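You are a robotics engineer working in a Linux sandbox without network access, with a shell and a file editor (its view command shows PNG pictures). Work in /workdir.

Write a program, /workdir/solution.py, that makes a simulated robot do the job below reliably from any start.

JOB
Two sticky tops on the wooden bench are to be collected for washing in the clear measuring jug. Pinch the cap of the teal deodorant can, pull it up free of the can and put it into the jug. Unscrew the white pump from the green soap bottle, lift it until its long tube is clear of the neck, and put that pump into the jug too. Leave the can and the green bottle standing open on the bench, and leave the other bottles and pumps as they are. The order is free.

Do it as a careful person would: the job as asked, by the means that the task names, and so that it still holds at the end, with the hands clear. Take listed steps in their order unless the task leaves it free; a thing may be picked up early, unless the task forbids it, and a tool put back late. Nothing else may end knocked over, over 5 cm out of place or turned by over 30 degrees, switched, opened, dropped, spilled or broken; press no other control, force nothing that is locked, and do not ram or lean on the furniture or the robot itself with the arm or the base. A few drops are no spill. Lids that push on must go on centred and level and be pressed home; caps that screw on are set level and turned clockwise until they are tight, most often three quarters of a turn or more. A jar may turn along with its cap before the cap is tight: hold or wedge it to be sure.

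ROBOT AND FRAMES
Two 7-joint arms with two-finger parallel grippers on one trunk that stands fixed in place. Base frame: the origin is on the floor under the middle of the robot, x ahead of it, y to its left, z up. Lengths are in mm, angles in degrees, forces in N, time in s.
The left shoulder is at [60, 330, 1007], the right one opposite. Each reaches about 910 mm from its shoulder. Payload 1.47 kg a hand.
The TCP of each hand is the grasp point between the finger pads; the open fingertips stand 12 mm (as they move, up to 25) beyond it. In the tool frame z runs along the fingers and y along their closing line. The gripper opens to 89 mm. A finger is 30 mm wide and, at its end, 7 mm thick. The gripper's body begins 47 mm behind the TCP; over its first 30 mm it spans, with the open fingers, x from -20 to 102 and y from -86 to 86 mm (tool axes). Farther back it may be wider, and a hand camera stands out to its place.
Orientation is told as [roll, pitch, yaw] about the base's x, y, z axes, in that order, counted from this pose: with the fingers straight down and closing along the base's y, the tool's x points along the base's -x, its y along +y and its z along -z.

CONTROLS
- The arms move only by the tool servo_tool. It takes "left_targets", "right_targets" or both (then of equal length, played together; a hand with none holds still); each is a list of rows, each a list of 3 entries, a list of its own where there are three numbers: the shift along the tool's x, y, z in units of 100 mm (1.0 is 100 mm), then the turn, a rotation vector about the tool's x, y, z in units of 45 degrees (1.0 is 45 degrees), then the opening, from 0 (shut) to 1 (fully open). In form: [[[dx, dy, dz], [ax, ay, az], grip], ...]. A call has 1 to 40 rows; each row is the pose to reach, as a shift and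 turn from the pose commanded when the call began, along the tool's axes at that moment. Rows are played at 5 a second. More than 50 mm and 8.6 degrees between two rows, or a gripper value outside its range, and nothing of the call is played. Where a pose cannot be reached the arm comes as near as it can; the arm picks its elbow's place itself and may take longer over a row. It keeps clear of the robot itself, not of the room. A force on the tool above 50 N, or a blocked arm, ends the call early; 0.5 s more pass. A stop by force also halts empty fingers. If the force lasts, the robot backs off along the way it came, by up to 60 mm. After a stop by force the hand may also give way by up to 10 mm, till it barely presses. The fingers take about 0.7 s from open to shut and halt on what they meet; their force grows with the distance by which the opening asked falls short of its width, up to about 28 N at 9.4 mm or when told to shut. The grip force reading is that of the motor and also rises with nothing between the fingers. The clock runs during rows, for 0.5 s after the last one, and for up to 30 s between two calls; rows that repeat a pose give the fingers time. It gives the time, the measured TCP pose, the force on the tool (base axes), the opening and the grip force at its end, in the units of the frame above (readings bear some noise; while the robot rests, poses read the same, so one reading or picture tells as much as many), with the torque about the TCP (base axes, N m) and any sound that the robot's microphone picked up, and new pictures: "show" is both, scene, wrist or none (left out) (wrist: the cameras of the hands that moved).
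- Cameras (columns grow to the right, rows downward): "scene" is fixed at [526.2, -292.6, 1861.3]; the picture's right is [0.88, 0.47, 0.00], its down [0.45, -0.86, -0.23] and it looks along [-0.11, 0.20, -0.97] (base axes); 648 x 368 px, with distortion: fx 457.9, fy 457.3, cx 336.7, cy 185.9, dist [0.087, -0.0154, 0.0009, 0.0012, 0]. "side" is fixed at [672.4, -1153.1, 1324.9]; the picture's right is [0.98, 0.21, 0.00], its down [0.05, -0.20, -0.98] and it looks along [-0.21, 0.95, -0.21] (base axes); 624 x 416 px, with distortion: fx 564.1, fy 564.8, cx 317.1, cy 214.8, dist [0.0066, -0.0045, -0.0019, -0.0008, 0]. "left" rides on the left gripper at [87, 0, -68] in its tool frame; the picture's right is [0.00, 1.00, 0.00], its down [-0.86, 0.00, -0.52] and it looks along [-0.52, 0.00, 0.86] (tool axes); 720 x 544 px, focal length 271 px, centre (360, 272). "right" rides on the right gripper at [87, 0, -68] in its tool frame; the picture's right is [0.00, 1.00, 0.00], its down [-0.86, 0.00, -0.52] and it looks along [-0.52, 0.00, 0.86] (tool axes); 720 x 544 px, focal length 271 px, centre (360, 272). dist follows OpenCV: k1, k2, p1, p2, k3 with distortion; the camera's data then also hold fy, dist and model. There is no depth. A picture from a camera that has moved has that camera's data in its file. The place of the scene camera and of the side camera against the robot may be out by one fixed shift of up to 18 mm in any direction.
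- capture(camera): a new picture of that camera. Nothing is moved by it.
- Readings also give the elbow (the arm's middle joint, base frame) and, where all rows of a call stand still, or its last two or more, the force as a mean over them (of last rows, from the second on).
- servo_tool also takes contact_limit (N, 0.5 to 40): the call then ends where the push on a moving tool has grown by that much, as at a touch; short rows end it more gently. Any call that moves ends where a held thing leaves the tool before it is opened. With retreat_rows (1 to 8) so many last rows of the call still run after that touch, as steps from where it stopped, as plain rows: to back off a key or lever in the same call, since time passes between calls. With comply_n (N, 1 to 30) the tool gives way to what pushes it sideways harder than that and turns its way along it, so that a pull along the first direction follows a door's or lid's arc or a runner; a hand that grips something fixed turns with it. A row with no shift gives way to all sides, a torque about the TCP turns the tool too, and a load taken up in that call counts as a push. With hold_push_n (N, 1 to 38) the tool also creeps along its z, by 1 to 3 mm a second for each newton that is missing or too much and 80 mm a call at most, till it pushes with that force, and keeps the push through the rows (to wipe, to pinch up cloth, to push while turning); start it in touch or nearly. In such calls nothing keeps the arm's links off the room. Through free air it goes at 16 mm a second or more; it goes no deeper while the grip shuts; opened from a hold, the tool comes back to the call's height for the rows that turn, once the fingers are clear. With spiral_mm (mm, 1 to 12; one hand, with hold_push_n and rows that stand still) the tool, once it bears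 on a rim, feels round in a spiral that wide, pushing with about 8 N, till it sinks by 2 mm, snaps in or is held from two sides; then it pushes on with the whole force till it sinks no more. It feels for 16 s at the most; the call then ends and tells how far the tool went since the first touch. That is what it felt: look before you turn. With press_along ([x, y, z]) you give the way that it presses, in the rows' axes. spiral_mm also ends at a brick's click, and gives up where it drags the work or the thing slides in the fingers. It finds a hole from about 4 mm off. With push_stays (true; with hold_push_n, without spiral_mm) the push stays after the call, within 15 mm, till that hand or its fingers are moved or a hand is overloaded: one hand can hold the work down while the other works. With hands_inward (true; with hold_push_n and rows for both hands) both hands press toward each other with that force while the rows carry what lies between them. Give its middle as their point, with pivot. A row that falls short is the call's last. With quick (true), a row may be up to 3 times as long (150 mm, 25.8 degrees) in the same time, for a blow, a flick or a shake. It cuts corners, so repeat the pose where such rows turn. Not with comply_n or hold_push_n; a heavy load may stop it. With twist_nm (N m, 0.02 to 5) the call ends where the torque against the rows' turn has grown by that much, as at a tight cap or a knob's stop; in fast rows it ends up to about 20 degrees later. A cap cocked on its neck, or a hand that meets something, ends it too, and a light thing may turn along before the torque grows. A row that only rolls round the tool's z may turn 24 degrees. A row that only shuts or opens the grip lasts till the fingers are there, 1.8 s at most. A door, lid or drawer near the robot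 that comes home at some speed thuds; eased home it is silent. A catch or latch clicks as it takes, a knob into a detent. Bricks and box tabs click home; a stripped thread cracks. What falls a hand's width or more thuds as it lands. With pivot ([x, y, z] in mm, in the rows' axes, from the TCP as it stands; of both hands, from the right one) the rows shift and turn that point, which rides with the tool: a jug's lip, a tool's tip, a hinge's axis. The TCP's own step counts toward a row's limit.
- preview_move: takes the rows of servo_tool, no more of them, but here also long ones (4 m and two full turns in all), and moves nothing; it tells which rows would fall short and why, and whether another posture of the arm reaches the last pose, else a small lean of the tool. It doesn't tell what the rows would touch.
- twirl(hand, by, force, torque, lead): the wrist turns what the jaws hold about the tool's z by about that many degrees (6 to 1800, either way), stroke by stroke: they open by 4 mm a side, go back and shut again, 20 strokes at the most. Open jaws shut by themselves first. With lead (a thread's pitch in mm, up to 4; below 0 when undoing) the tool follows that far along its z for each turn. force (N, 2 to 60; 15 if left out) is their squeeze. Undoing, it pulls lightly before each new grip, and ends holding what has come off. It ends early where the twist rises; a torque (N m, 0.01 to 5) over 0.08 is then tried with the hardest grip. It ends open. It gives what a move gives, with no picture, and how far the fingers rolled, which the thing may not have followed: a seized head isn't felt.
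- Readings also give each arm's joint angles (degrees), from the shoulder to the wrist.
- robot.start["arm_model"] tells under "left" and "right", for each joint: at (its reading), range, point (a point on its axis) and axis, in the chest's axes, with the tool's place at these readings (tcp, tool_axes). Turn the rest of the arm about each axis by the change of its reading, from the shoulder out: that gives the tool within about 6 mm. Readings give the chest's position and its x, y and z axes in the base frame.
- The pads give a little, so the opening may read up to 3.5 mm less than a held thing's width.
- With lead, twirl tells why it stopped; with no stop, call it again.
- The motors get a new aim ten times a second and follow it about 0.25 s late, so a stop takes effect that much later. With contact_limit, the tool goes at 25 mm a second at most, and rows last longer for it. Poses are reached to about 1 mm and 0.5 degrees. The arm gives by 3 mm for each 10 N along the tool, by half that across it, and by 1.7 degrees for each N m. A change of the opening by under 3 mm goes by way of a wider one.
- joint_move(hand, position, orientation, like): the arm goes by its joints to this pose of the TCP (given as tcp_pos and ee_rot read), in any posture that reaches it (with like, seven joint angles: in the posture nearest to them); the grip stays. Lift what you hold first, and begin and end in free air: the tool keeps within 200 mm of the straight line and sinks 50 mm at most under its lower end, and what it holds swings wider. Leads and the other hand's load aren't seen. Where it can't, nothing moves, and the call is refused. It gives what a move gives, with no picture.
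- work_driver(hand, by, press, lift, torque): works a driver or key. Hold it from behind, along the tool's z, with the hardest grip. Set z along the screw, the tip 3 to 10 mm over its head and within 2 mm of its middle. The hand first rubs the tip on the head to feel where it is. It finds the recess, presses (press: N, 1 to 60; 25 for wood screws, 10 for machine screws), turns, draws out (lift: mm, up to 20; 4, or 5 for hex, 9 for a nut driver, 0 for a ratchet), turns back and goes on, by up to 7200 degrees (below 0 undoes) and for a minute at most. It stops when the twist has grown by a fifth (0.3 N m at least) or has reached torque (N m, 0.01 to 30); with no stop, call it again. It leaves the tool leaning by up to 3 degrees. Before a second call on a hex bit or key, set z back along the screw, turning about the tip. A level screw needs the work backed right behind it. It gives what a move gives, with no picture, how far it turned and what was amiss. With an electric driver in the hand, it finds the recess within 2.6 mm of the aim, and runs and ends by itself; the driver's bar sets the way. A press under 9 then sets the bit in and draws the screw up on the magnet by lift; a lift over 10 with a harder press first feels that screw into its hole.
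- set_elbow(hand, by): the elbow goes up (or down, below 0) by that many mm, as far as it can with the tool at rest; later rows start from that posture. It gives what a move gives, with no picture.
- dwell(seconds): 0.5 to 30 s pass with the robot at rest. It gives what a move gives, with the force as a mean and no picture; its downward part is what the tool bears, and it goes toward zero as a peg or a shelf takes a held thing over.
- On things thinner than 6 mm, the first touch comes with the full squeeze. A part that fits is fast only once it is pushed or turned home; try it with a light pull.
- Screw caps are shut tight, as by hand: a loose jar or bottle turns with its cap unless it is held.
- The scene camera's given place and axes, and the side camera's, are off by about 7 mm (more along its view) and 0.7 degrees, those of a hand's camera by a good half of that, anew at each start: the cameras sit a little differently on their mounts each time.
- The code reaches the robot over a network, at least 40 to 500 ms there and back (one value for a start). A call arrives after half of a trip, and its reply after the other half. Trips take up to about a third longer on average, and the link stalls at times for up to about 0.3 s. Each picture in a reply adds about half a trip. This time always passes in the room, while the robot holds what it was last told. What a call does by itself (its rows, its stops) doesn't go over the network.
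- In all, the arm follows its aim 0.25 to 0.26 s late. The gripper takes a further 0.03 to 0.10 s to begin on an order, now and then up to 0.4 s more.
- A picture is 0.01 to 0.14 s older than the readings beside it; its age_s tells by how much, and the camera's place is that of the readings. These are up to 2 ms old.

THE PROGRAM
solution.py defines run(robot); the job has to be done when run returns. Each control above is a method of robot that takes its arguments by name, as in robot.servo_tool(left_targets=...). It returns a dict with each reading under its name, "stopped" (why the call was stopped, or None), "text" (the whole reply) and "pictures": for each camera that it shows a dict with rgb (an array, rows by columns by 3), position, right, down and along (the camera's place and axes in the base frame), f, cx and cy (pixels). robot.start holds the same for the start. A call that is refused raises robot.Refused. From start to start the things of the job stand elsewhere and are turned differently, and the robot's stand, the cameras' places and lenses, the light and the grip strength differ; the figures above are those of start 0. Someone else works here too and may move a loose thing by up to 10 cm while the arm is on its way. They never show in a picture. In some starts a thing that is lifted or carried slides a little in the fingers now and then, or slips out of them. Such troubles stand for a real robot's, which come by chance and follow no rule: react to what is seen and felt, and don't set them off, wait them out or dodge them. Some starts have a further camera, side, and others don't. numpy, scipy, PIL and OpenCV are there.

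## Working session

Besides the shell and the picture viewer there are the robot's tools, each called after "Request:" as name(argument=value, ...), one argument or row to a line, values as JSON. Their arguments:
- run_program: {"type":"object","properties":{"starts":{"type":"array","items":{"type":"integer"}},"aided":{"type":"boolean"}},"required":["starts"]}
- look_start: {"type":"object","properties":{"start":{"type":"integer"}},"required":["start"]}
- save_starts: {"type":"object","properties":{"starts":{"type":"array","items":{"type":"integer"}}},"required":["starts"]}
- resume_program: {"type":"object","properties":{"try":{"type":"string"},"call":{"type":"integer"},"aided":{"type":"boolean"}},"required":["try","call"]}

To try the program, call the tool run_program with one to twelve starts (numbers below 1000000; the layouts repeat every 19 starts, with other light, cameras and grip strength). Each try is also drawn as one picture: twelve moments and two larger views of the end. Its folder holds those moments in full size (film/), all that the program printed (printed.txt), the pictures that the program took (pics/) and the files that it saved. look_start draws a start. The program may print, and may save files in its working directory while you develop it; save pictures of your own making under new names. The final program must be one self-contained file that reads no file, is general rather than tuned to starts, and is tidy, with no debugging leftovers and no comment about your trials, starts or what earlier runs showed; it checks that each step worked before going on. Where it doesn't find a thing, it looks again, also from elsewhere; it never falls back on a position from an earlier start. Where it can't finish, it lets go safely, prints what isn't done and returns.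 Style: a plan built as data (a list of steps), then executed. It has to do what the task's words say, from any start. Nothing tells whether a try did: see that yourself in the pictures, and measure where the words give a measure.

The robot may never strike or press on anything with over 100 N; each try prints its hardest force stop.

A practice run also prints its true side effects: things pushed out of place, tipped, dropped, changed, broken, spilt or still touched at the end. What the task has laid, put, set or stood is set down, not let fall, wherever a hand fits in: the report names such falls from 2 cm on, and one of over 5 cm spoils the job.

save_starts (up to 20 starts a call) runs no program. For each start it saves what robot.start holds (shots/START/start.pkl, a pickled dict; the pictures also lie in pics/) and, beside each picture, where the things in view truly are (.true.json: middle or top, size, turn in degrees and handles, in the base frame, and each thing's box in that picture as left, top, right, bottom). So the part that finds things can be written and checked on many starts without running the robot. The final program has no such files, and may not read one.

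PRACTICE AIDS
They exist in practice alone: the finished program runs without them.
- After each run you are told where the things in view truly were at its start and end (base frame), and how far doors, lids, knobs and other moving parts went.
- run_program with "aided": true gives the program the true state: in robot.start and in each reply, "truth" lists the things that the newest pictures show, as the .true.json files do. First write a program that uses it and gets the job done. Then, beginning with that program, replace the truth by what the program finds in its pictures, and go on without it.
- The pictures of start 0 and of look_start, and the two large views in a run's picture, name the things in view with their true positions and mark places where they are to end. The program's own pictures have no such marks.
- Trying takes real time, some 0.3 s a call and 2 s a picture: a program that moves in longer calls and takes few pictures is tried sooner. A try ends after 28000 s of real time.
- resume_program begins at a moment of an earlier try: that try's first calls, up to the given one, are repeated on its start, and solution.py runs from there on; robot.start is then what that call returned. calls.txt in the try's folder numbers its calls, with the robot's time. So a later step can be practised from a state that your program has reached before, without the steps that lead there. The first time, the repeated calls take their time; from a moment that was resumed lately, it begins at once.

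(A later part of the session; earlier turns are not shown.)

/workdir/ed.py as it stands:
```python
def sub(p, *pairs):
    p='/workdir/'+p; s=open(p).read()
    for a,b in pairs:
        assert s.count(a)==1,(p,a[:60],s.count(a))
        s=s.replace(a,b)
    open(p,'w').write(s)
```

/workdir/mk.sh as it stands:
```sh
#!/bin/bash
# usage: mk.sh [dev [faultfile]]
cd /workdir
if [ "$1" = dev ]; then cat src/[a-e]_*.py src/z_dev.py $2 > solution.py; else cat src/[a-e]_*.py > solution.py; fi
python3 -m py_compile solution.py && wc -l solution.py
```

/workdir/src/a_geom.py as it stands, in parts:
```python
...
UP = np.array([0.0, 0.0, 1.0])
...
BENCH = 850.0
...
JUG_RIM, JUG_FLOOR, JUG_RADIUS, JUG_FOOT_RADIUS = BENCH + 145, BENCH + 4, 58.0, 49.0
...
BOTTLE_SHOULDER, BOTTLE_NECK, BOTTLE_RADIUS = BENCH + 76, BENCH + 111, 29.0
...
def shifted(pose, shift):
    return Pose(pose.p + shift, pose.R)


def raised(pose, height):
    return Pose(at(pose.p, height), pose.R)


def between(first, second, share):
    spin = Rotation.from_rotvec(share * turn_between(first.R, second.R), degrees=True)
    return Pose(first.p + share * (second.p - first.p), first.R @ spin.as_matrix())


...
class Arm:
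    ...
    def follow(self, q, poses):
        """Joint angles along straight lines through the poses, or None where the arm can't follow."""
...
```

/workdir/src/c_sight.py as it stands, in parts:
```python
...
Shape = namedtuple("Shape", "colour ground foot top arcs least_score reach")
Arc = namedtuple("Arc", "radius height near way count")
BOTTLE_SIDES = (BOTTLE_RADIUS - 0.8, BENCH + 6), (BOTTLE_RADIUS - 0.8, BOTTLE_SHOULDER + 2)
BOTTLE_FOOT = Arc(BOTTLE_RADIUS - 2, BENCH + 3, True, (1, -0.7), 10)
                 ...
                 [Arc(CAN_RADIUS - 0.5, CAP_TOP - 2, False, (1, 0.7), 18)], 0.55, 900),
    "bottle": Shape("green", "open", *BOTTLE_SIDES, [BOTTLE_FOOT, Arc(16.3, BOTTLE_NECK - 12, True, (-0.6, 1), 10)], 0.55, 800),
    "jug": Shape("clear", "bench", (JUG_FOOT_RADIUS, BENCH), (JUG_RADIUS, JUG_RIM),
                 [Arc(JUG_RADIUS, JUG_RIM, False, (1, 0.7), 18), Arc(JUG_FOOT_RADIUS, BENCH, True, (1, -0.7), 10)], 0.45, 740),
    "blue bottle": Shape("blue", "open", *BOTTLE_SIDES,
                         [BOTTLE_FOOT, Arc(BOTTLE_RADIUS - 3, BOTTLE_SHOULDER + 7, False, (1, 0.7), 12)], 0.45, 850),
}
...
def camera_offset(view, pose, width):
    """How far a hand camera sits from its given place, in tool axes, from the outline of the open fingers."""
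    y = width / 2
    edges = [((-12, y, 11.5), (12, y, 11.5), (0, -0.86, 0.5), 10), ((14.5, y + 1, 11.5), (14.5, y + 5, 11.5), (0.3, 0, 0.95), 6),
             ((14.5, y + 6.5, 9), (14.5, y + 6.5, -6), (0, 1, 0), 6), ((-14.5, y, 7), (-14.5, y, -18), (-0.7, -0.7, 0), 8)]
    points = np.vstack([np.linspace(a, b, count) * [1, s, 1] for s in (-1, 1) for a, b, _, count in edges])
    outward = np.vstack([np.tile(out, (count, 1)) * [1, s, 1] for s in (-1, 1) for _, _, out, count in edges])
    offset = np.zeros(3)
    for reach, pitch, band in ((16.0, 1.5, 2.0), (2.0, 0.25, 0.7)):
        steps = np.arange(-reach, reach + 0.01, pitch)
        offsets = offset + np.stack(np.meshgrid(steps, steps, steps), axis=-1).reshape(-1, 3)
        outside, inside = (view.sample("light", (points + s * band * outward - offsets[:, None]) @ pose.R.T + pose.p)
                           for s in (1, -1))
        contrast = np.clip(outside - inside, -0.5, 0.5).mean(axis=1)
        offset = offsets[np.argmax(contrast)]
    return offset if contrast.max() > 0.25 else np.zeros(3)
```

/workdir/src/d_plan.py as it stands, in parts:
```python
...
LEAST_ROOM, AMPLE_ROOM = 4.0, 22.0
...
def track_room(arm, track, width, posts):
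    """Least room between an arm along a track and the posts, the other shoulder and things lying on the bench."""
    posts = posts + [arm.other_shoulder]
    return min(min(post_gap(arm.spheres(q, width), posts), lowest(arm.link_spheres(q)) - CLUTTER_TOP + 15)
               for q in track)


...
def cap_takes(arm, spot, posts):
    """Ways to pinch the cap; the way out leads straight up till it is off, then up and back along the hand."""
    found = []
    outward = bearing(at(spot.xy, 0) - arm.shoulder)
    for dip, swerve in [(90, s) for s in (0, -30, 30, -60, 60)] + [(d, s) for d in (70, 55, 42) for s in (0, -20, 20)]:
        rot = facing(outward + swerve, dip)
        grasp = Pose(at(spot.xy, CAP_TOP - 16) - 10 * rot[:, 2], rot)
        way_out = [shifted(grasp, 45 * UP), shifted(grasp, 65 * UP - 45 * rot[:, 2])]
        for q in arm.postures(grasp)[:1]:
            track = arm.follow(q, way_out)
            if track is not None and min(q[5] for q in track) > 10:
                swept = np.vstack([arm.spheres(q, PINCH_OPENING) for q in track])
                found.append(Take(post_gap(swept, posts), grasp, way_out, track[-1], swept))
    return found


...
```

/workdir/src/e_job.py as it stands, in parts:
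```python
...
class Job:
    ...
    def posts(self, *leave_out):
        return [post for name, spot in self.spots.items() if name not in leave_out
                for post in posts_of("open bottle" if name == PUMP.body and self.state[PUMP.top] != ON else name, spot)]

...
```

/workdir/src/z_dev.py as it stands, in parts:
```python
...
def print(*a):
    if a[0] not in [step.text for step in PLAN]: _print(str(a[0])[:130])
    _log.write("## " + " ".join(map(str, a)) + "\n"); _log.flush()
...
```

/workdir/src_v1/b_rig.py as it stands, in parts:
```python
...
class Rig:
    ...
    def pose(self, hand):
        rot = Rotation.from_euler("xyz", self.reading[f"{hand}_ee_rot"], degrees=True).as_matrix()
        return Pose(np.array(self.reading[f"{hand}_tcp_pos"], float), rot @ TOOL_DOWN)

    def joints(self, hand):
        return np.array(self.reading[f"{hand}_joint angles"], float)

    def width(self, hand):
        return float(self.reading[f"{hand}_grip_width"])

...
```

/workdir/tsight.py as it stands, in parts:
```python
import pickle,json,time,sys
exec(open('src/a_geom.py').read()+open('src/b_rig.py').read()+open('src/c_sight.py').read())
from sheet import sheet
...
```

```bash
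cd /workdir && cat src/e_job.py
```

```text
# ---------------------------------------------------------------- the state of the work

# seat and jug_heights: how high the top's thickest part is on its body and in the jug. stances: height and dip of the
# holding hand. lying_grips: swerve and dip of a hand that picks the top up from the bench.
Item = namedtuple("Item", "top body colour top_width body_width opening seat jug_heights "
                          "stances hand_allowance takes spheres lying_grips")
CAP = Item(top="cap", body="can", colour="faint teal", top_width=2 * CAN_RADIUS, body_width=2 * CAN_RADIUS,
           opening=PINCH_OPENING, seat=(CAP_BOTTOM + CAP_TOP) / 2, jug_heights=[JUG_FLOOR + 23],
           stances=[(BENCH + 88, 4), (BENCH + 75, 14)], hand_allowance=10, takes=cap_takes, spheres=cap_spheres,
           lying_grips=[(swerve, dip) for dip in (90, 70, 108, 55, 118) for swerve in range(0, 360, 30)])
PUMP = Item(top="pump", body="bottle", colour="white", top_width=COLLAR_WIDTH, body_width=2 * BOTTLE_RADIUS,
            opening=COLLAR_OPENING, seat=BOTTLE_NECK - 4, jug_heights=np.arange(JUG_FLOOR + 40, JUG_RIM, 6.0),
            stances=[(BENCH + 59, 4)], hand_allowance=30, takes=collar_takes, spheres=pump_spheres,
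            lying_grips=[(0, 55), (0, 70), (180, 110), (0, 90), (180, 90), (180, 70), (0, 110), (180, 55)])
ITEMS = (CAP, PUMP)
Load = namedtuple("Load", "hand spheres")
ON, IN_HAND, LOOSE = "still on", "in a hand", "not seen"
ON_BENCH, IN_JUG = "on the bench", "in the jug"
# Places of the left hand for looking at the bench: position, side that the camera is on, dip. The right mirrors them.
LOOKOUTS = [((370, 460, 1270), 125, 112), ((330, 220, 1290), 155, 105), ((520, 420, 1230), 95, 112)]
MOVED = 10.0
# How much a patch must stand out to count as a top; a thing in the jug also shows faintly at places behind it.
LEAST_PATCH = {IN_JUG: 0.18, ON: 0.2, ON_BENCH: 0.38}


class Job:
    """What is known of the things, and what the hands are doing."""

    def __init__(self, robot):
        self.rig = Rig(robot)
        self.state = {CAP.top: ON, PUMP.top: ON}
        self.spots, self.doubts, self.homes, self.pointings = {}, {}, {}, {}
        self.earlier, self.tried = [], []
        self.loosened = False
        self.trail = {hand: [] for hand in HANDS}
        self.hold = self.load = self.lying = None
        self.camera_offsets = {hand: np.zeros(3) for hand in HANDS}
        pictures = robot.start["pictures"]
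        for hand in HANDS:
            self.camera_offsets[hand] = camera_offset(self.view(hand, pictures[hand]), self.rig.pose(hand),
                                                      self.rig.width(hand))
        self.update([self.view(hand, pictures[hand]) for hand in HANDS])

    def view(self, hand, picture=None):
        picture = picture or self.rig.call("capture", camera=hand)["pictures"][hand]
        spheres = [self.rig.spheres(h) for h in HANDS]
        if self.load:
            spheres.append(carried(self.load.spheres, self.rig.pose(self.load.hand)))
        return View(picture, self.rig.pose(hand).R @ self.camera_offsets[hand], np.vstack(spheres))

    def look(self):
        return [self.view(hand) for hand in HANDS]

    def update(self, views):
        """Find the things anew; tells for each one that is seen whether it has moved."""
        moved = {}
        for name in SHAPES:
            last = self.spots.get(name)
            if (name == CAP.body and self.state[CAP.top] != ON) or (last and not in_sight(name, views, last)):
                continue
            sighting = locate(name, views, last)
            if sighting is None:
                continue
            xy, doubt = sighting
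            moved[name] = last is None or apart(xy, last.xy) > MOVED + doubt + self.doubts[name]
            if moved[name]:
                self.homes[name], self.pointings[name] = xy, np.zeros(len(DIRECTIONS))
            elif doubt > self.doubts[name] + 4:
                xy, doubt = last.xy, self.doubts[name]
            if name in POINTERS:
                self.pointings[name] += pointing(views, POINTERS[name], xy)
            self.spots[name], self.doubts[name] = Spot(xy, DIRECTIONS[np.argmax(self.pointings[name])]), doubt
        return moved

    def confirm(self, name):
        """Look again: the thing must be seen, and still stand where it stood."""
        moved = self.update(self.look())
        if name not in moved:
            raise Setback(f"the {name} is not seen where it stood")
        if moved[name]:
            raise Setback(f"the {name} stands elsewhere now")

    def posts(self, *leave_out):
        return [post for name, spot in self.spots.items() if name not in leave_out
                for post in posts_of("open bottle" if name == PUMP.body and self.state[PUMP.top] != ON else name, spot)]

    def advance(self, hand, pose, **options):
        """Move on to the pose, keeping the way back."""
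        self.trail[hand].append(self.rig.aim[hand])
        self.rig.reach(hand, pose, **options)

    def retrace(self, hand):
        trail, self.trail[hand] = self.trail[hand], []
        if trail:
            self.rig.reach(hand, *[Pose(pose.p, self.rig.aim[hand].R) for pose in trail[::-1]])

    def park(self, hand, lookout=LOOKOUTS[0]):
        (x, y, z), azimuth, dip = lookout
        pose = Pose(np.array([x, SIDE[hand] * y, z], float), facing(SIDE[hand] * azimuth, dip))
        if steps_between(self.rig.aim[hand], pose, 5, 5) > 1:
            self.rig.swing(hand, pose, self.rig.arms[hand].postures(pose)[0])
        if self.rig.opening[hand] < FULL_OPEN:
            self.rig.grip(hand, FULL_OPEN)

    def survey(self, found):
        """Look from one pair of lookouts after the other, till found(views) says that it is enough."""
        enough = False
        for lookout in LOOKOUTS:
            for hand in HANDS:
                self.park(hand, lookout)
            enough = found(self.look())
            if enough:
                break
        for hand in HANDS:
            self.park(hand)
        return enough

    def touch_down(self, hand, depth):
        """Lower the hand gently by up to depth; True if it touched something."""
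        return not self.rig.shift(hand, -depth * UP, pace=2.0, contact_limit=2.5)

    def relax(self, hand):
        """Give way to the force between the hands."""
        for _ in range(3):
            force = self.rig.force(hand)
            if np.linalg.norm(force) < 3.0:
                return
            self.rig.shift(hand, np.clip(0.3 * force, -3, 3), rest=2)

    def has_load(self):
        if self.rig.reading["stopped"]:
            self.rig.grip(self.load.hand, 0)
        return self.rig.width(self.load.hand) > 4

    def carry(self, *poses, **options):
        """Take the load through the poses, and see that it is still in the fingers."""
        hand = self.load.hand
        arrived = self.rig.move(hand, *poses, **options)
        if not self.has_load():
            raise Setback(f"the {hand} hand has lost what it carried")
        if not arrived:
            raise Setback(f"the {hand} hand was stopped with its load")


# ---------------------------------------------------------------- steps

def find(job, item):
    """Look for the thing and the jug, from other places too."""
    wanted, looks = {item.body, "jug"}, []

    def found(views):
        looks.append(views)
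        wanted.difference_update(job.update(views))
        for name in wanted:
            job.spots.pop(name, None)
        return not wanted

    if not job.survey(found):
        raise Setback("can't find the " + " or the ".join(sorted(wanted)))
    job.earlier = looks[0]


def roomier_place(job, item):
    """The nearest bare place where the thing can be held, with the hand and the grasp that take it there."""
    arms, spot, posts = job.rig.arms, job.spots[item.body], job.posts(item.body)
    views = job.look()
    takes = sorted(((hand, take) for hand in HANDS for take in item.takes(arms[hand], spot, posts)),
                   key=lambda entry: -min(entry[1].room, AMPLE_ROOM))
    for reach, way in [(reach, heading(a)) for reach in (30, 44, 70, 100) for a in range(0, 360, 45)]:
        shift = reach * way
        new, short = (Spot(spot.xy + share * way[:2], spot.angle) for share in (reach, reach - 12))
        swept = chain([at(spot.xy, BENCH + 50) + 0.3 * shift, at(new.xy, BENCH + 50)], item.body_width / 2, 5)
        ground = rings(new.xy, (item.body_width / 2 + 5, BENCH), (item.body_width / 4, BENCH))
        ground = ground[np.linalg.norm(ground[:, :2] - spot.xy, axis=1) > item.body_width / 2 + 8]
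        if post_gap(swept, posts) < 8 or not bare(views, ground):
            continue
        hold = best_hold(arms, item, short, posts) and best_hold(arms, item, new, posts)
        for hand, take in takes if hold and hold.room > 2 * LEAST_ROOM else []:
            there = [shifted(pose, shift) for pose in [take.grasp] + take.way_out]
            track = arms[hand].follow(take.q_high, [take.grasp] + there)
            if track and track_room(arms[hand], track, item.opening, posts) > LEAST_ROOM:
                return shift, hand, take
    raise Setback(f"there is no room to hold the {item.body}")


def close_on_top(job, item, hand, take, xy):
    """Come down on the top from the end of the take's way out; the take was planned for a thing at xy."""
    rig = job.rig
    rig.swing(hand, take.way_out[-1], take.q_high)
    rig.grip(hand, item.opening)
    for pose in take.way_out[-2::-1] + [take.grasp]:
        if job.hold is None:
            job.confirm(item.body)
        job.advance(hand, shifted(pose, at(job.spots[item.body].xy - xy, 0)),
                    **({"contact_limit": 5} if pose is take.grasp else {}))
    rig.grip(hand, 0)
    if not rig.grips(hand, item.top_width):
        raise Setback(f"the fingers closed to {rig.width(hand):.0f} mm, which is not the {item.top}")


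def make_room(job, item):
    """Where two hands can't get at the thing, stand it a little to one side."""
    rig, spot = job.rig, job.spots[item.body]
    if best_hold(rig.arms, item, spot, job.posts(item.body)):
        return
    shift, hand, take = roomier_place(job, item)
    close_on_top(job, item, hand, take, spot.xy)
    rig.shift(hand, 4 * UP)
    arrived = rig.shift(hand, shift, pace=10.0)
    job.trail[hand] = [shifted(pose, shift) for pose in job.trail[hand]]
    job.touch_down(hand, 15)
    job.spots[item.body] = Spot(job.spots[item.body].xy + shift[:2], spot.angle)
    rig.grip(hand, item.opening)
    job.retrace(hand)
    job.park(hand)
    if not arrived:
        raise Setback(f"the {item.body} did not get to its new place")


def hold_body(job, item):
    rig = job.rig
    hold = best_hold(rig.arms, item, job.spots[item.body], job.posts(item.body), job.tried)
    if hold is None:
        raise Setback(f"there is no room to hold the {item.body}")
    job.tried.append(hold.grasp)
    hand, way_in = hold.holder, side_way_out(hold.grasp)[::-1] + [hold.grasp]
    rig.swing(hand, way_in[0], hold.q_high)
    for pose in way_in[1:]:
        job.confirm(item.body)
        goal = shifted(pose, at(job.spots[item.body].xy - hold.xy, 0))
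        if post_gap(hand_spheres(goal, FULL_OPEN), job.posts(item.body)) < -2:
            raise Setback(f"something stands in the way to the {item.body}")
        job.advance(hand, goal, **({"contact_limit": 6} if pose is hold.grasp else {}))
    job.confirm(item.body)
    rig.grip(hand, 0)
    if not rig.grips(hand, item.body_width):
        raise Setback(f"the fingers closed to {rig.width(hand):.0f} mm, which is not the {item.body}")
    job.hold = hold
    # Closing has centred the thing between the fingers.
    spot, pose = job.spots[item.body], rig.pose(hand)
    across = pose.R[:2, 1]
    job.spots[item.body] = Spot(spot.xy + across * np.dot(pose.p[:2] - spot.xy, across), spot.angle)


def grip_top(job, item):
    hand = OTHER[job.hold.holder]
    close_on_top(job, item, hand, job.hold.take, job.hold.xy)
    job.load = Load(hand, in_tool(item.spheres(job.spots[item.body]), job.rig.pose(hand)))
    job.relax(hand)


def lift_clear(job, item, rise):
    """Take the loosened top up by rise and on along the way out, and see that both hands still have their part."""
    rig, hand, holder = job.rig, job.load.hand, job.hold.holder
    job.carry(shifted(rig.aim[hand], rise * UP), pace=8.0, rest=2, contact_limit=25)
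    if rig.force(hand)[2] < -4 or not rig.grips(holder, item.body_width):
        raise Setback(f"the {item.top} did not come free of the {item.body}")
    job.state[item.top] = IN_HAND
    take, job.trail[hand] = job.hold.take, []
    end = take.way_out[-1].p + at(rig.aim[hand].p - take.grasp.p, 0)
    job.carry(Pose(end, rig.aim[hand].R))


def pull_cap(job, item):
    lift_clear(job, item, 45.0)


def comes_free(job, hand):
    """Try the pump with a light pull; where it is still fast, ease it back."""
    rig, start = job.rig, job.rig.aim[hand]
    for rise, pull in ((4, 3.5), (9, 5.0)):
        job.carry(shifted(start, rise * UP), pace=2.0, rest=3)
        if rig.force(hand)[2] < -pull:
            rig.move(hand, start)
            return False
    job.loosened = True
    return True


def unscrew_pump(job, item):
    """Half turns anticlockwise, following the thread; between them the hand goes back above the nozzle."""
    rig, hand = job.rig, job.load.hand
    if job.loosened and comes_free(job, hand):
        return lift_clear(job, item, 30.0)
    for _ in range(8):
        for angle in (40, 50, 90):
            if not rig.roll(hand, angle, rise=THREAD_LEAD * angle / 360, rest=2):
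                raise Setback("the hand was stopped while it turned the pump")
            job.relax(hand)
        if comes_free(job, hand):
            return lift_clear(job, item, 30.0)
        rig.grip(hand, item.opening)
        rig.reach(hand, shifted(rig.aim[hand], 55 * UP))
        rig.roll(hand, -180, pace=23.0)
        rig.reach(hand, shifted(rig.aim[hand], -55 * UP), contact_limit=5)
        rig.grip(hand, 0)
        if not rig.grips(hand, item.top_width):
            raise Setback("the fingers did not close on the collar again")
        job.load = Load(hand, job.load.spheres * [-1, -1, 1, 1])
    raise Setback("the pump does not come unscrewed")


def way_home(job, item):
    """The shift that takes a thing that was stood aside back toward its place, as far as the hand has room."""
    rig, hand = job.rig, job.hold.holder
    gone = at(job.homes[item.body] - job.spots[item.body].xy, 0)
    for share in (1.0, 0.8, 0.6, 0.4) if np.linalg.norm(gone) > 35 else ():
        there = shifted(rig.aim[hand], share * gone)
        track = rig.arms[hand].follow(rig.joints(hand), [there] + side_way_out(there))
        if track and track_room(rig.arms[hand], track, FULL_OPEN, job.posts(item.body)) > LEAST_ROOM:
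            return share * gone
    return np.zeros(3)


def make_way(job, poses):
    """Take the loaded hand toward the jug, to where the other can leave through the poses."""
    rig, hand = job.rig, job.load.hand
    arm, other, now = rig.arms[hand], rig.arms[OTHER[hand]], rig.aim[hand]
    leaving = other.follow(rig.joints(OTHER[hand]), poses) or [rig.joints(OTHER[hand])]
    swept = np.vstack([other.spheres(q, FULL_OPEN) for q in leaving])
    holding = rig.spheres(OTHER[hand])

    def loaded(q):
        return np.vstack([arm.spheres(q, rig.width(hand)), carried(job.load.spheres, arm.forward(q)[0])])

    room_now = min(sphere_gap(loaded(rig.joints(hand)), holding), 15.0)
    places = [now] + [shifted(now, reach * heading(a)) for reach in (40, 80, 130, 190, 260) for a in range(0, 360, 30)]
    for pose in sorted(places, key=lambda pose: 1.2 * apart(pose.p, now.p) + apart(pose.p, job.spots["jug"].xy)):
        track = arm.follow(rig.joints(hand), [pose]) if pose.p[0] > WORK_AREA[0][0] + 90 else None
        if (track and sphere_gap(loaded(track[-1]), swept) > 20
                and min(sphere_gap(loaded(q), holding) for q in track) > room_now - 2):
            rig.move(hand, pose)
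            return


def release_body(job, item):
    """Stand the thing on the bench, in its own place, and take the holding hand away."""
    if job.hold is None:
        return
    rig, hand = job.rig, job.hold.holder
    shift = way_home(job, item)
    there = shifted(rig.aim[hand], shift)
    if job.load:
        make_way(job, [there] + side_way_out(there))
    if shift.any():
        rig.move(hand, shifted(rig.aim[hand], 3 * UP), shifted(there, 3 * UP), pace=10.0)
        job.spots[item.body] = Spot(job.spots[item.body].xy + shift[:2], job.spots[item.body].angle)
    if not job.touch_down(hand, 30):
        print(f"The {item.body} was not felt to stand on the bench.")
    job.hold = None
    job.trail[hand] = side_way_out(rig.aim[hand])[:0:-1] + [raised(stand_off(there), rig.aim[hand].p[2] + 3)]
    rig.grip(hand, FULL_OPEN)
    job.retrace(hand)
    job.park(hand)


def choose_drop(job, item, views):
    """The way into the jug that brings the top lowest; a tube goes down by the wall, away from the cap."""
    rig, hand = job.rig, job.load.hand
    arm, jug = rig.arms[hand], job.spots["jug"]
    posts = job.posts("jug") + posts_of("jug handle", jug)
    strength, cap = best_patch(views, CAP.colour, CAN_RADIUS, within_jug(jug, CAP.jug_heights))

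    def cost(spheres):
        if item is CAP:
            return lowest(spheres)
        crowding = max(0, 55 - apart(spheres[0], cap)) if strength > LEAST_PATCH[IN_JUG] else 0
        return spheres[0, 2] + abs(apart(spheres[0], jug.xy) - 36) + 2 * crowding

    choices = drops(rig.aim[hand], job.load.spheres, rig.width(hand) + 12, jug, cost)
    for drop in [drop for drop in choices if untried(drop.release, job.tried)][:300]:
        over = raised(drop.entry, max(drop.entry.p[2], rig.aim[hand].p[2] - 20))
        for way in ([over, drop.entry], [drop.entry]):
            track = arm.follow(rig.joints(hand), way + drop.inside + [drop.release])
            if (track and min(q[5] for q in track) > 10
                    and track_room(arm, track[1:], rig.width(hand) + 10, posts) > LEAST_ROOM):
                return way, drop
    raise Setback(f"the {hand} hand finds no way into the jug")


def put_in_jug(job, item):
    rig, hand = job.rig, job.load.hand
    if not job.has_load():
        raise Setback(f"the {item.top} is no longer in the fingers")
    views = job.look()
    job.update(views)
    planned = job.spots["jug"].xy
    way, drop = choose_drop(job, item, views)
    job.tried.append(drop.release)
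    job.carry(*way, pace=20.0)
    job.confirm("jug")
    entry, *inside, release = (shifted(pose, at(job.spots["jug"].xy - planned, 0))
                               for pose in (drop.entry, *drop.inside, drop.release))
    job.trail[hand] = [raised(release, entry.p[2])]
    job.carry(entry, *inside, shifted(release, 28 * UP), pace=5.0, contact_limit=4)
    if job.touch_down(hand, 28):
        rig.shift(hand, 2 * UP)
    jug = locate("jug", [job.view(OTHER[hand])], job.spots["jug"])
    if jug and apart(jug.xy, job.spots["jug"].xy) > JUG_FOOT_RADIUS:
        raise Setback("the jug is no longer under the hand")
    let_go(job, item)


def let_go(job, item):
    rig, hand = job.rig, job.load.hand
    rig.grip(hand, max(rig.width(hand), item.top_width - 1) + 10)
    job.load, job.state[item.top] = None, LOOSE
    job.trail[hand] = [shifted(rig.aim[hand], -45 * rig.aim[hand].R[:, 2])]
    withdraw(job, item, hand)


def look_for_top(job, item):
    """See where a top is that no hand holds: in the jug, back on its body, or on the bench."""
    def found(views):
        job.update(views)
        body, jug, bench = job.spots[item.body], job.spots["jug"], grid(*WORK_AREA, 6.0)
        bench = bench[np.linalg.norm(bench - jug.xy, axis=1) > JUG_FOOT_RADIUS + 10]
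        places = {IN_JUG: within_jug(jug, item.jug_heights),
                  ON: levels(grid_around(body.xy, 9.0, 3.0), item.seat + np.arange(0, 41, 8)),
                  ON_BENCH: levels(bench, [BENCH + item.top_width / 2])}
        patches = {state: best_patch(views, item.colour, item.top_width / 2, points, [] if state == ON else job.earlier)
                   for state, points in places.items()}
        state = max(patches, key=lambda state: patches[state][0] - LEAST_PATCH[state])
        strength, job.lying = patches[state]
        if strength > LEAST_PATCH[state]:
            job.state[item.top] = state
        return job.state[item.top] != LOOSE

    if not job.survey(found):
        raise Setback(f"can't find the {item.top}")


def look_at_lying(job, item, hand):
    """Place and direction of a top on the bench, from close by."""
    views = [job.view(hand)]
    points = levels(grid_around(job.lying, 24.0, 1.5), [BENCH + item.top_width / 2])
    strength, job.lying = best_patch(views, item.colour, item.top_width / 2, points)
    if strength < LEAST_PATCH[ON_BENCH]:
        raise Setback(f"the {item.top} is not seen where it lay")
    pointer = POINTERS.get(item.top)
    return Spot(job.lying, DIRECTIONS[np.argmax(pointing(views, pointer, job.lying))] if pointer else 0.0)


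def hover(job, xy):
    """Bring the nearer hand's camera over a place; gives the hand."""
    hand = "left" if xy[1] > 0 else "right"
    arm = job.rig.arms[hand]
    outward = bearing(at(xy, 0) - arm.shoulder)
    for dip in (85, 70, 55):
        pose = Pose(at(xy, SWING_HEIGHT) - (90 - dip) * heading(outward), facing(outward, dip))
        for q in arm.postures(pose)[:1]:
            job.rig.swing(hand, pose, q)
            return hand
    raise Setback("the place is out of reach")


def pick_up(job, item):
    rig = job.rig
    job.state[item.top] = LOOSE
    looker = hover(job, job.lying)
    spot = look_at_lying(job, item, looker)
    jug = job.spots["jug"].xy
    hands = sorted(HANDS, key=lambda hand: sum(apart(rig.arms[hand].shoulder, xy) for xy in (spot.xy, jug)))
    takes = [(hand, take) for hand in hands for take in lying_takes(rig.arms[hand], item, spot, job.posts())]
    if not takes:
        raise Setback(f"there is no room to pick up the {item.top}")
    hand, take = max(takes, key=lambda entry: (untried(entry[1].grasp, job.tried), min(entry[1].room, 3 * LEAST_ROOM)))
    job.tried.append(take.grasp)
    job.park(OTHER[hand])
    rig.swing(hand, take.way_out[-1], take.q_high)
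    rig.grip(hand, item.opening + 10)
    job.advance(hand, take.way_out[0], pace=15.0)
    shift = at(look_at_lying(job, item, hand).xy - spot.xy, 0)
    job.advance(hand, shifted(take.way_out[0], shift))
    job.advance(hand, shifted(take.grasp, shift), contact_limit=5)
    rig.grip(hand, 0)
    if not rig.grips(hand, item.top_width, slack=9.0):
        raise Setback(f"the fingers closed to {rig.width(hand):.0f} mm, which is not the {item.top}")
    job.load = Load(hand, in_tool(lying_spheres(item, Spot(job.lying, spot.angle)), rig.pose(hand)))
    job.state[item.top] = IN_HAND
    job.retrace(hand)


def set_down(job, item):
    """Put a top that can't be got into the jug on the nearest bare place of the bench."""
    rig, hand = job.rig, job.load.hand
    arm, now, views = rig.arms[hand], rig.aim[hand], job.look()
    drop = (lowest(carried(job.load.spheres, now)) - BENCH) * UP
    for xy in sorted(grid(*WORK_AREA, 40.0), key=lambda xy: apart(xy, now.p)):
        over = Pose(at(xy, now.p[2]), now.R)
        low = shifted(over, 20 * UP - drop)
        if not bare(views, rings(xy, (25, BENCH), (60, BENCH), (90, BENCH))):
            continue
        track = arm.follow(rig.joints(hand), [over, low])
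        if track and track_room(arm, track, rig.width(hand), job.posts()) > LEAST_ROOM:
            rig.move(hand, over, low, pace=15.0)
            break
    job.touch_down(hand, rig.aim[hand].p[2] - BENCH)
    let_go(job, item)
    job.state[item.top] = ON_BENCH


def attempt(action, *arguments):
    """Run an action; False after a setback."""
    try:
        action(*arguments)
    except Setback as setback:
        print(f"Setback: {setback}.")
        return False
    return True


def withdraw(job, item, hand):
    """Bring a hand up into free air the way it came; an empty one opens first and goes to its lookout."""
    rig, loaded = job.rig, job.load is not None and job.load.hand == hand
    if not loaded and rig.opening[hand] == 0:
        rig.grip(hand, min(FULL_OPEN, max(rig.width(hand) + 20, item.opening)))
    attempt(job.retrace, hand)
    if rig.aim[hand].p[2] < SWING_HEIGHT - 40:
        rig.move(hand, raised(rig.aim[hand], SWING_HEIGHT - 20), contact_limit=10)
    if not loaded:
        job.park(hand)


def recover(job, item):
    """After a setback: let go of a top that isn't free, stand its body on the bench, and clear the hands."""
    if job.load and not (job.state[item.top] == IN_HAND and job.has_load()):
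        job.load, job.state[item.top] = None, LOOSE
    holder = job.hold and job.hold.holder
    for hand in sorted(HANDS, key=lambda hand: (hand == holder, -job.rig.aim[hand].p[2])):
        if hand == holder:
            attempt(release_body, job, item)
        attempt(withdraw, job, item, hand)
    job.hold = None
    if item.body in job.pointings:
        job.pointings[item.body][:] = 0


# ---------------------------------------------------------------- the plan

# A step is done when its top is in the step's state.
Step = namedtuple("Step", "text item state action")
PLAN = [
    Step("look where the cap has gone", CAP, LOOSE, look_for_top),
    Step("find the can and the jug", CAP, ON, find),
    Step("make room to hold the can", CAP, ON, make_room),
    Step("hold the can", CAP, ON, hold_body),
    Step("pinch the cap", CAP, ON, grip_top),
    Step("pull the cap up off the can", CAP, ON, pull_cap),
    Step("leave the can standing", CAP, IN_HAND, release_body),
    Step("pick up the fallen cap", CAP, ON_BENCH, pick_up),
    Step("put the cap into the jug", CAP, IN_HAND, put_in_jug),
    Step("see that the cap is in the jug", CAP, LOOSE, look_for_top),
    Step("look where the pump has gone", PUMP, LOOSE, look_for_top),
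    Step("find the green bottle and the jug", PUMP, ON, find),
    Step("make room to hold the bottle", PUMP, ON, make_room),
    Step("hold the bottle", PUMP, ON, hold_body),
    Step("grip the collar of the pump", PUMP, ON, grip_top),
    Step("unscrew the pump and lift its tube clear", PUMP, ON, unscrew_pump),
    Step("leave the bottle standing", PUMP, IN_HAND, release_body),
    Step("pick up the fallen pump", PUMP, ON_BENCH, pick_up),
    Step("put the pump into the jug", PUMP, IN_HAND, put_in_jug),
    Step("see that the pump is in the jug", PUMP, LOOSE, look_for_top),
]
ROUNDS = 8


def go_through(job, steps):
    for step in steps:
        if step.state == job.state[step.item.top]:
            print(step.text)
            step.action(job, step.item)


def collect(job, item):
    """Go through the item's steps till its top is seen in the jug; after a setback, begin again from safe places."""
    steps = [step for step in PLAN if step.item is item]
    for _ in range(ROUNDS):
        if not attempt(go_through, job, steps):
            attempt(recover, job, item)
        if job.state[item.top] == IN_JUG:
            return
    if job.load:
        attempt(set_down, job, item)


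def report(job):
    views = job.look()
    for item in ITEMS:
        state, spot = job.state[item.top], job.spots.get(item.body)
        print(f"{'Done' if state == IN_JUG else 'Not done'}: the {item.top} is {state}.")
        if spot and bare(views, levels([spot.xy], BENCH + np.arange(50, 90, 5))):
            print(f"Not done: the {item.body} is not seen standing in its place.")


def run(robot):
    job = Job(robot)
    for item in ITEMS:
        collect(job, item)
    report(job)
```

```bash
cd /workdir && cat ed.py && cat src/z_dev.py && cat ev.sh lg.sh && ./mk.sh && awk 'length>120{print FILENAME": "FNR": "length}' src/[a-e]_*.py && python3 - <<'E'
import ast,collections,re
s=open('solution.py').read()
t=ast.parse(s)
names=collections.Counter(re.findall(r'[A-Za-z_][A-Za-z_0-9]*',s))
for n in ast.walk(t):
    if isinstance(n,(ast.FunctionDef,ast.ClassDef)) and names[n.name]<2: print('unused def',n.name)
    if isinstance(n,ast.Name) and isinstance(n.ctx,ast.Store) and names[n.id]<2: print('unused name',n.id,n.lineno)
# unused locals / args
for f in ast.walk(t):
    if isinstance(f,ast.FunctionDef):
        st={n.id for n in ast.walk(f) if isinstance(n,ast.Name) and isinstance(n.ctx,ast.Store)}|{a.arg for a in f.args.args}
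        ld={n.id for n in ast.walk(f) if isinstance(n,ast.Name) and isinstance(n.ctx,ast.Load)}
        u=st-ld-{'_','self'}
        if u: print(f.name,u)
at=collections.Counter(n.attr for n in ast.walk(t) if isinstance(n,ast.Attribute) and isinstance(n.ctx,ast.Load))
for n in ast.walk(t):
    if isinstance(n,ast.Attribute) and isinstance(n.ctx,ast.Store) and not at[n.attr]: print('attr never read',n.attr)
for m in re.finditer(r'namedtuple\("(\w+)", ((?:"[^"]*"\s*)+)\)',s):
    for fld in ' '.join(re.findall(r'"([^"]*)"',m.group(2))).split():
        if not at[fld]: print('field never read',m.group(1),fld)
E
```

```text
def sub(p, *pairs):
    p='/workdir/'+p; s=open(p).read()
    for a,b in pairs:
        assert s.count(a)==1,(p,a[:60],s.count(a))
        s=s.replace(a,b)
    open(p,'w').write(s)


# ---- development only
_log = open("log.txt", "w")
_truth = {}
_print = print
def print(*a):
    if a[0] not in [step.text for step in PLAN]: _print(str(a[0])[:130])
    _log.write("## " + " ".join(map(str, a)) + "\n"); _log.flush()
def _f(v, n=0): return ",".join(f"{a:.{n}f}" for a in v)
def _note(reply):
    seen = set()
    for o in reply.get("truth") or []:
        n = o["name"]
        if n not in ("deodorant can", "lid", "measuring jug", "soap bottle", "soap pump"): continue
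        c = np.array(o["centre"], float)
        if n == "measuring jug": c = c - 14.6 * heading(o["yaw"])
        key = (n, tuple(o["size"]))
        k = sum(1 for s in seen if s[0] == key); seen.add((key, k))
        old = _truth.setdefault(key, [])
        d = [np.linalg.norm(c - p) + 0.3 * abs(o["tilt"] - t) for p, t in old]
        if not d or min(d) > 2.5:
            old.append((c, o["tilt"])); _log.write(f"      TRUE {n} {_f(c)} yaw {o['yaw']} tilt {o['tilt']}\n")
_call = Rig.call
_n = [0]
def _logged(self, control, **arguments):
    reply = _call(self, control, **arguments); _n[0] += 1
    L = self.reading
    h = arguments.get("hand") or arguments.get("camera") or ("left" if "left_targets" in arguments else "right")
    if control == "capture": _log.write(f"{_n[0]} capture {h}\n")
    else:
        o = OTHER[h]
        ex = [l for l in reply["text"].split("\n") if l and not l.startswith(("left", "right", "time_s", "chest"))]
        _log.write(f"{_n[0]} t{L['time_s']:.0f} {control[:5]} {h[0]} p {_f(L[h+'_tcp_pos'],1)} r {_f(L[h+'_ee_rot'])} F {_f(L[h+'_contact_force'],1)} M {_f(L[h+'_moment'],2)} w {L[h+'_grip_width']} q {_f(L[h+'_joint angles'])} | {_f(L[o+'_contact_force'])} w {L[o+'_grip_width']} {ex or ''}\n")
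    _note(reply); _log.flush()
    return reply
Rig.call = _logged
_update = Job.update
def _logged_update(self, views):
    seen = _update(self, views)
    _log.write("      SEEN " + "; ".join(f"{n} {_f(self.spots[n].xy,1)} {self.spots[n].angle:.0f}" for n in seen) + "\n")
    return seen
Job.update = _logged_update
import pickle as _pickle
_metas = []
_view_init = View.__init__
def _logged_view(self, picture, shift, spheres):
    _view_init(self, picture, shift, spheres)
    self.tag = len(_metas)
    _metas.append(dict(n=_n[0], picture={k: v for k, v in picture.items() if k != "rgb"}, shift=shift, spheres=spheres.astype(np.float32),
                       truth={k: v[-1] for k, v in _truth.items()}))
    _pickle.dump(_metas, open("views.pkl", "wb"))
View.__init__ = _logged_view
_best_patch = best_patch
def best_patch(views, colour, radius, points, earlier=()):
    s, xy = _best_patch(views, colour, radius, points, earlier)
    _log.write(f"      PATCH {colour} n{len(points)} {s:.2f} at {_f(xy)}\n"); return s, xy
_locate = locate
def locate(name, views, last=None):
    xy = _locate(name, views, last)
    if len(views) == 1: _log.write(f"      LAST {name} {xy if xy is None else _f(xy.xy - last.xy)}\n")
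    return xy
_run = run
def run(robot):
    _note(robot.start)
    _run(robot)
#!/bin/bash
grep -E 'FAULT|PATCH|Setback|TRUE (lid|measuring|deod)|^## (pick|hold)' runs/$1/log.txt | cut -c1-70 | sed 's/^ *//' | awk '/TRUE lid/{l=$0; next} {if(l){print l; l=""} print}' | grep -v ' 0.0[0-4] at' | head -${2:-60} | paste -sd'|' | sed -E 's/PATCH //g; s/n29[0-9]/ON/g; s/n13[0-9]{3}/BENCH/g; s/n(37[0-9]|63[0-9]{2})/JUG/g; s/n1089/near/g; s/yaw [-0-9.]+ //g; s/## //g; s/TRUE //g; s/Setback: the/!/g'
#!/bin/bash
# lg.sh run 'from' 'to'
sed -n "/$2/,/${3:-NOPE}/p" runs/$1/log.txt | grep -v capture | sed 's/ M [^ ]* / /; s/servo //; s/stopped in row/STOP/; s/: the force on the tool changed.*/ force/; s/blue bottle/blue/' | cut -c1-${4:-140}
1405 solution.py
src/c_sight.py: 15: 128
src/c_sight.py: 17: 127
src/c_sight.py: 246: 129
src/c_sight.py: 247: 123
unused def run
field never read Sighting doubt
```

```bash
cd /workdir && cp -r src src_v2 && python3 - <<'E'
from ed import sub
sub('src/c_sight.py',
('''    "bottle": Shape("green", "open", *BOTTLE_SIDES, [BOTTLE_FOOT, Arc(16.3, BOTTLE_NECK - 12, True, (-0.6, 1), 10)], 0.55, 800),
''','''    "bottle": Shape("green", "open", *BOTTLE_SIDES,
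                    [BOTTLE_FOOT, Arc(16.3, BOTTLE_NECK - 12, True, (-0.6, 1), 10)], 0.55, 800),
'''),
('''                 [Arc(JUG_RADIUS, JUG_RIM, False, (1, 0.7), 18), Arc(JUG_FOOT_RADIUS, BENCH, True, (1, -0.7), 10)], 0.45, 740),
''','''                 [Arc(JUG_RADIUS, JUG_RIM, False, (1, 0.7), 18), Arc(JUG_FOOT_RADIUS, BENCH, True, (1, -0.7), 10)],
                 0.45, 740),
'''),
('''    edges = [((-12, y, 11.5), (12, y, 11.5), (0, -0.86, 0.5), 10), ((14.5, y + 1, 11.5), (14.5, y + 5, 11.5), (0.3, 0, 0.95), 6),
             ((14.5, y + 6.5, 9), (14.5, y + 6.5, -6), (0, 1, 0), 6), ((-14.5, y, 7), (-14.5, y, -18), (-0.7, -0.7, 0), 8)]
''','''    edges = [((-12, y, 11.5), (12, y, 11.5), (0, -0.86, 0.5), 10),
             ((14.5, y + 1, 11.5), (14.5, y + 5, 11.5), (0.3, 0, 0.95), 6),
             ((14.5, y + 6.5, 9), (14.5, y + 6.5, -6), (0, 1, 0), 6),
             ((-14.5, y, 7), (-14.5, y, -18), (-0.7, -0.7, 0), 8)]
'''))
sub('src/a_geom.py',
('''def between(first, second, share):''','''def drawn_back(pose):
    """The pose with the fingers drawn off what they held."""
    return shifted(pose, -45 * pose.R[:, 2])


def between(first, second, share):'''))
sub('src/d_plan.py',
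('''way_out = [shifted(grasp, 45 * UP), shifted(grasp, 65 * UP - 45 * rot[:, 2])]''','''way_out = [shifted(grasp, 45 * UP), drawn_back(shifted(grasp, 65 * UP))]'''))
sub('src/e_job.py',
('''[shifted(rig.aim[hand], -45 * rig.aim[hand].R[:, 2])]''','''[drawn_back(rig.aim[hand])]'''),
('''        track = arm.follow(rig.joints(hand), [over, low])
        if track and track_room(arm, track, rig.width(hand), job.posts()) > LEAST_ROOM:''',
'''        away = drawn_back(shifted(over, -drop))
        track = arm.follow(rig.joints(hand), [over, low, away, raised(away, now.p[2])])
        if track and track_room(arm, track, rig.width(hand) + 10, job.posts()) > LEAST_ROOM:'''),
('''# A step is done when its top is in the step's state.''','''# A step is carried out when its top is in the step's state, and passed over otherwise.'''))
E
./mk.sh dev; awk 'length>120{print FILENAME": "FNR": "length}' src/[a-e]_*.py; ls runs | tail -3
```

```text
1481 solution.py
013_start10
013_start11
013_start7
```

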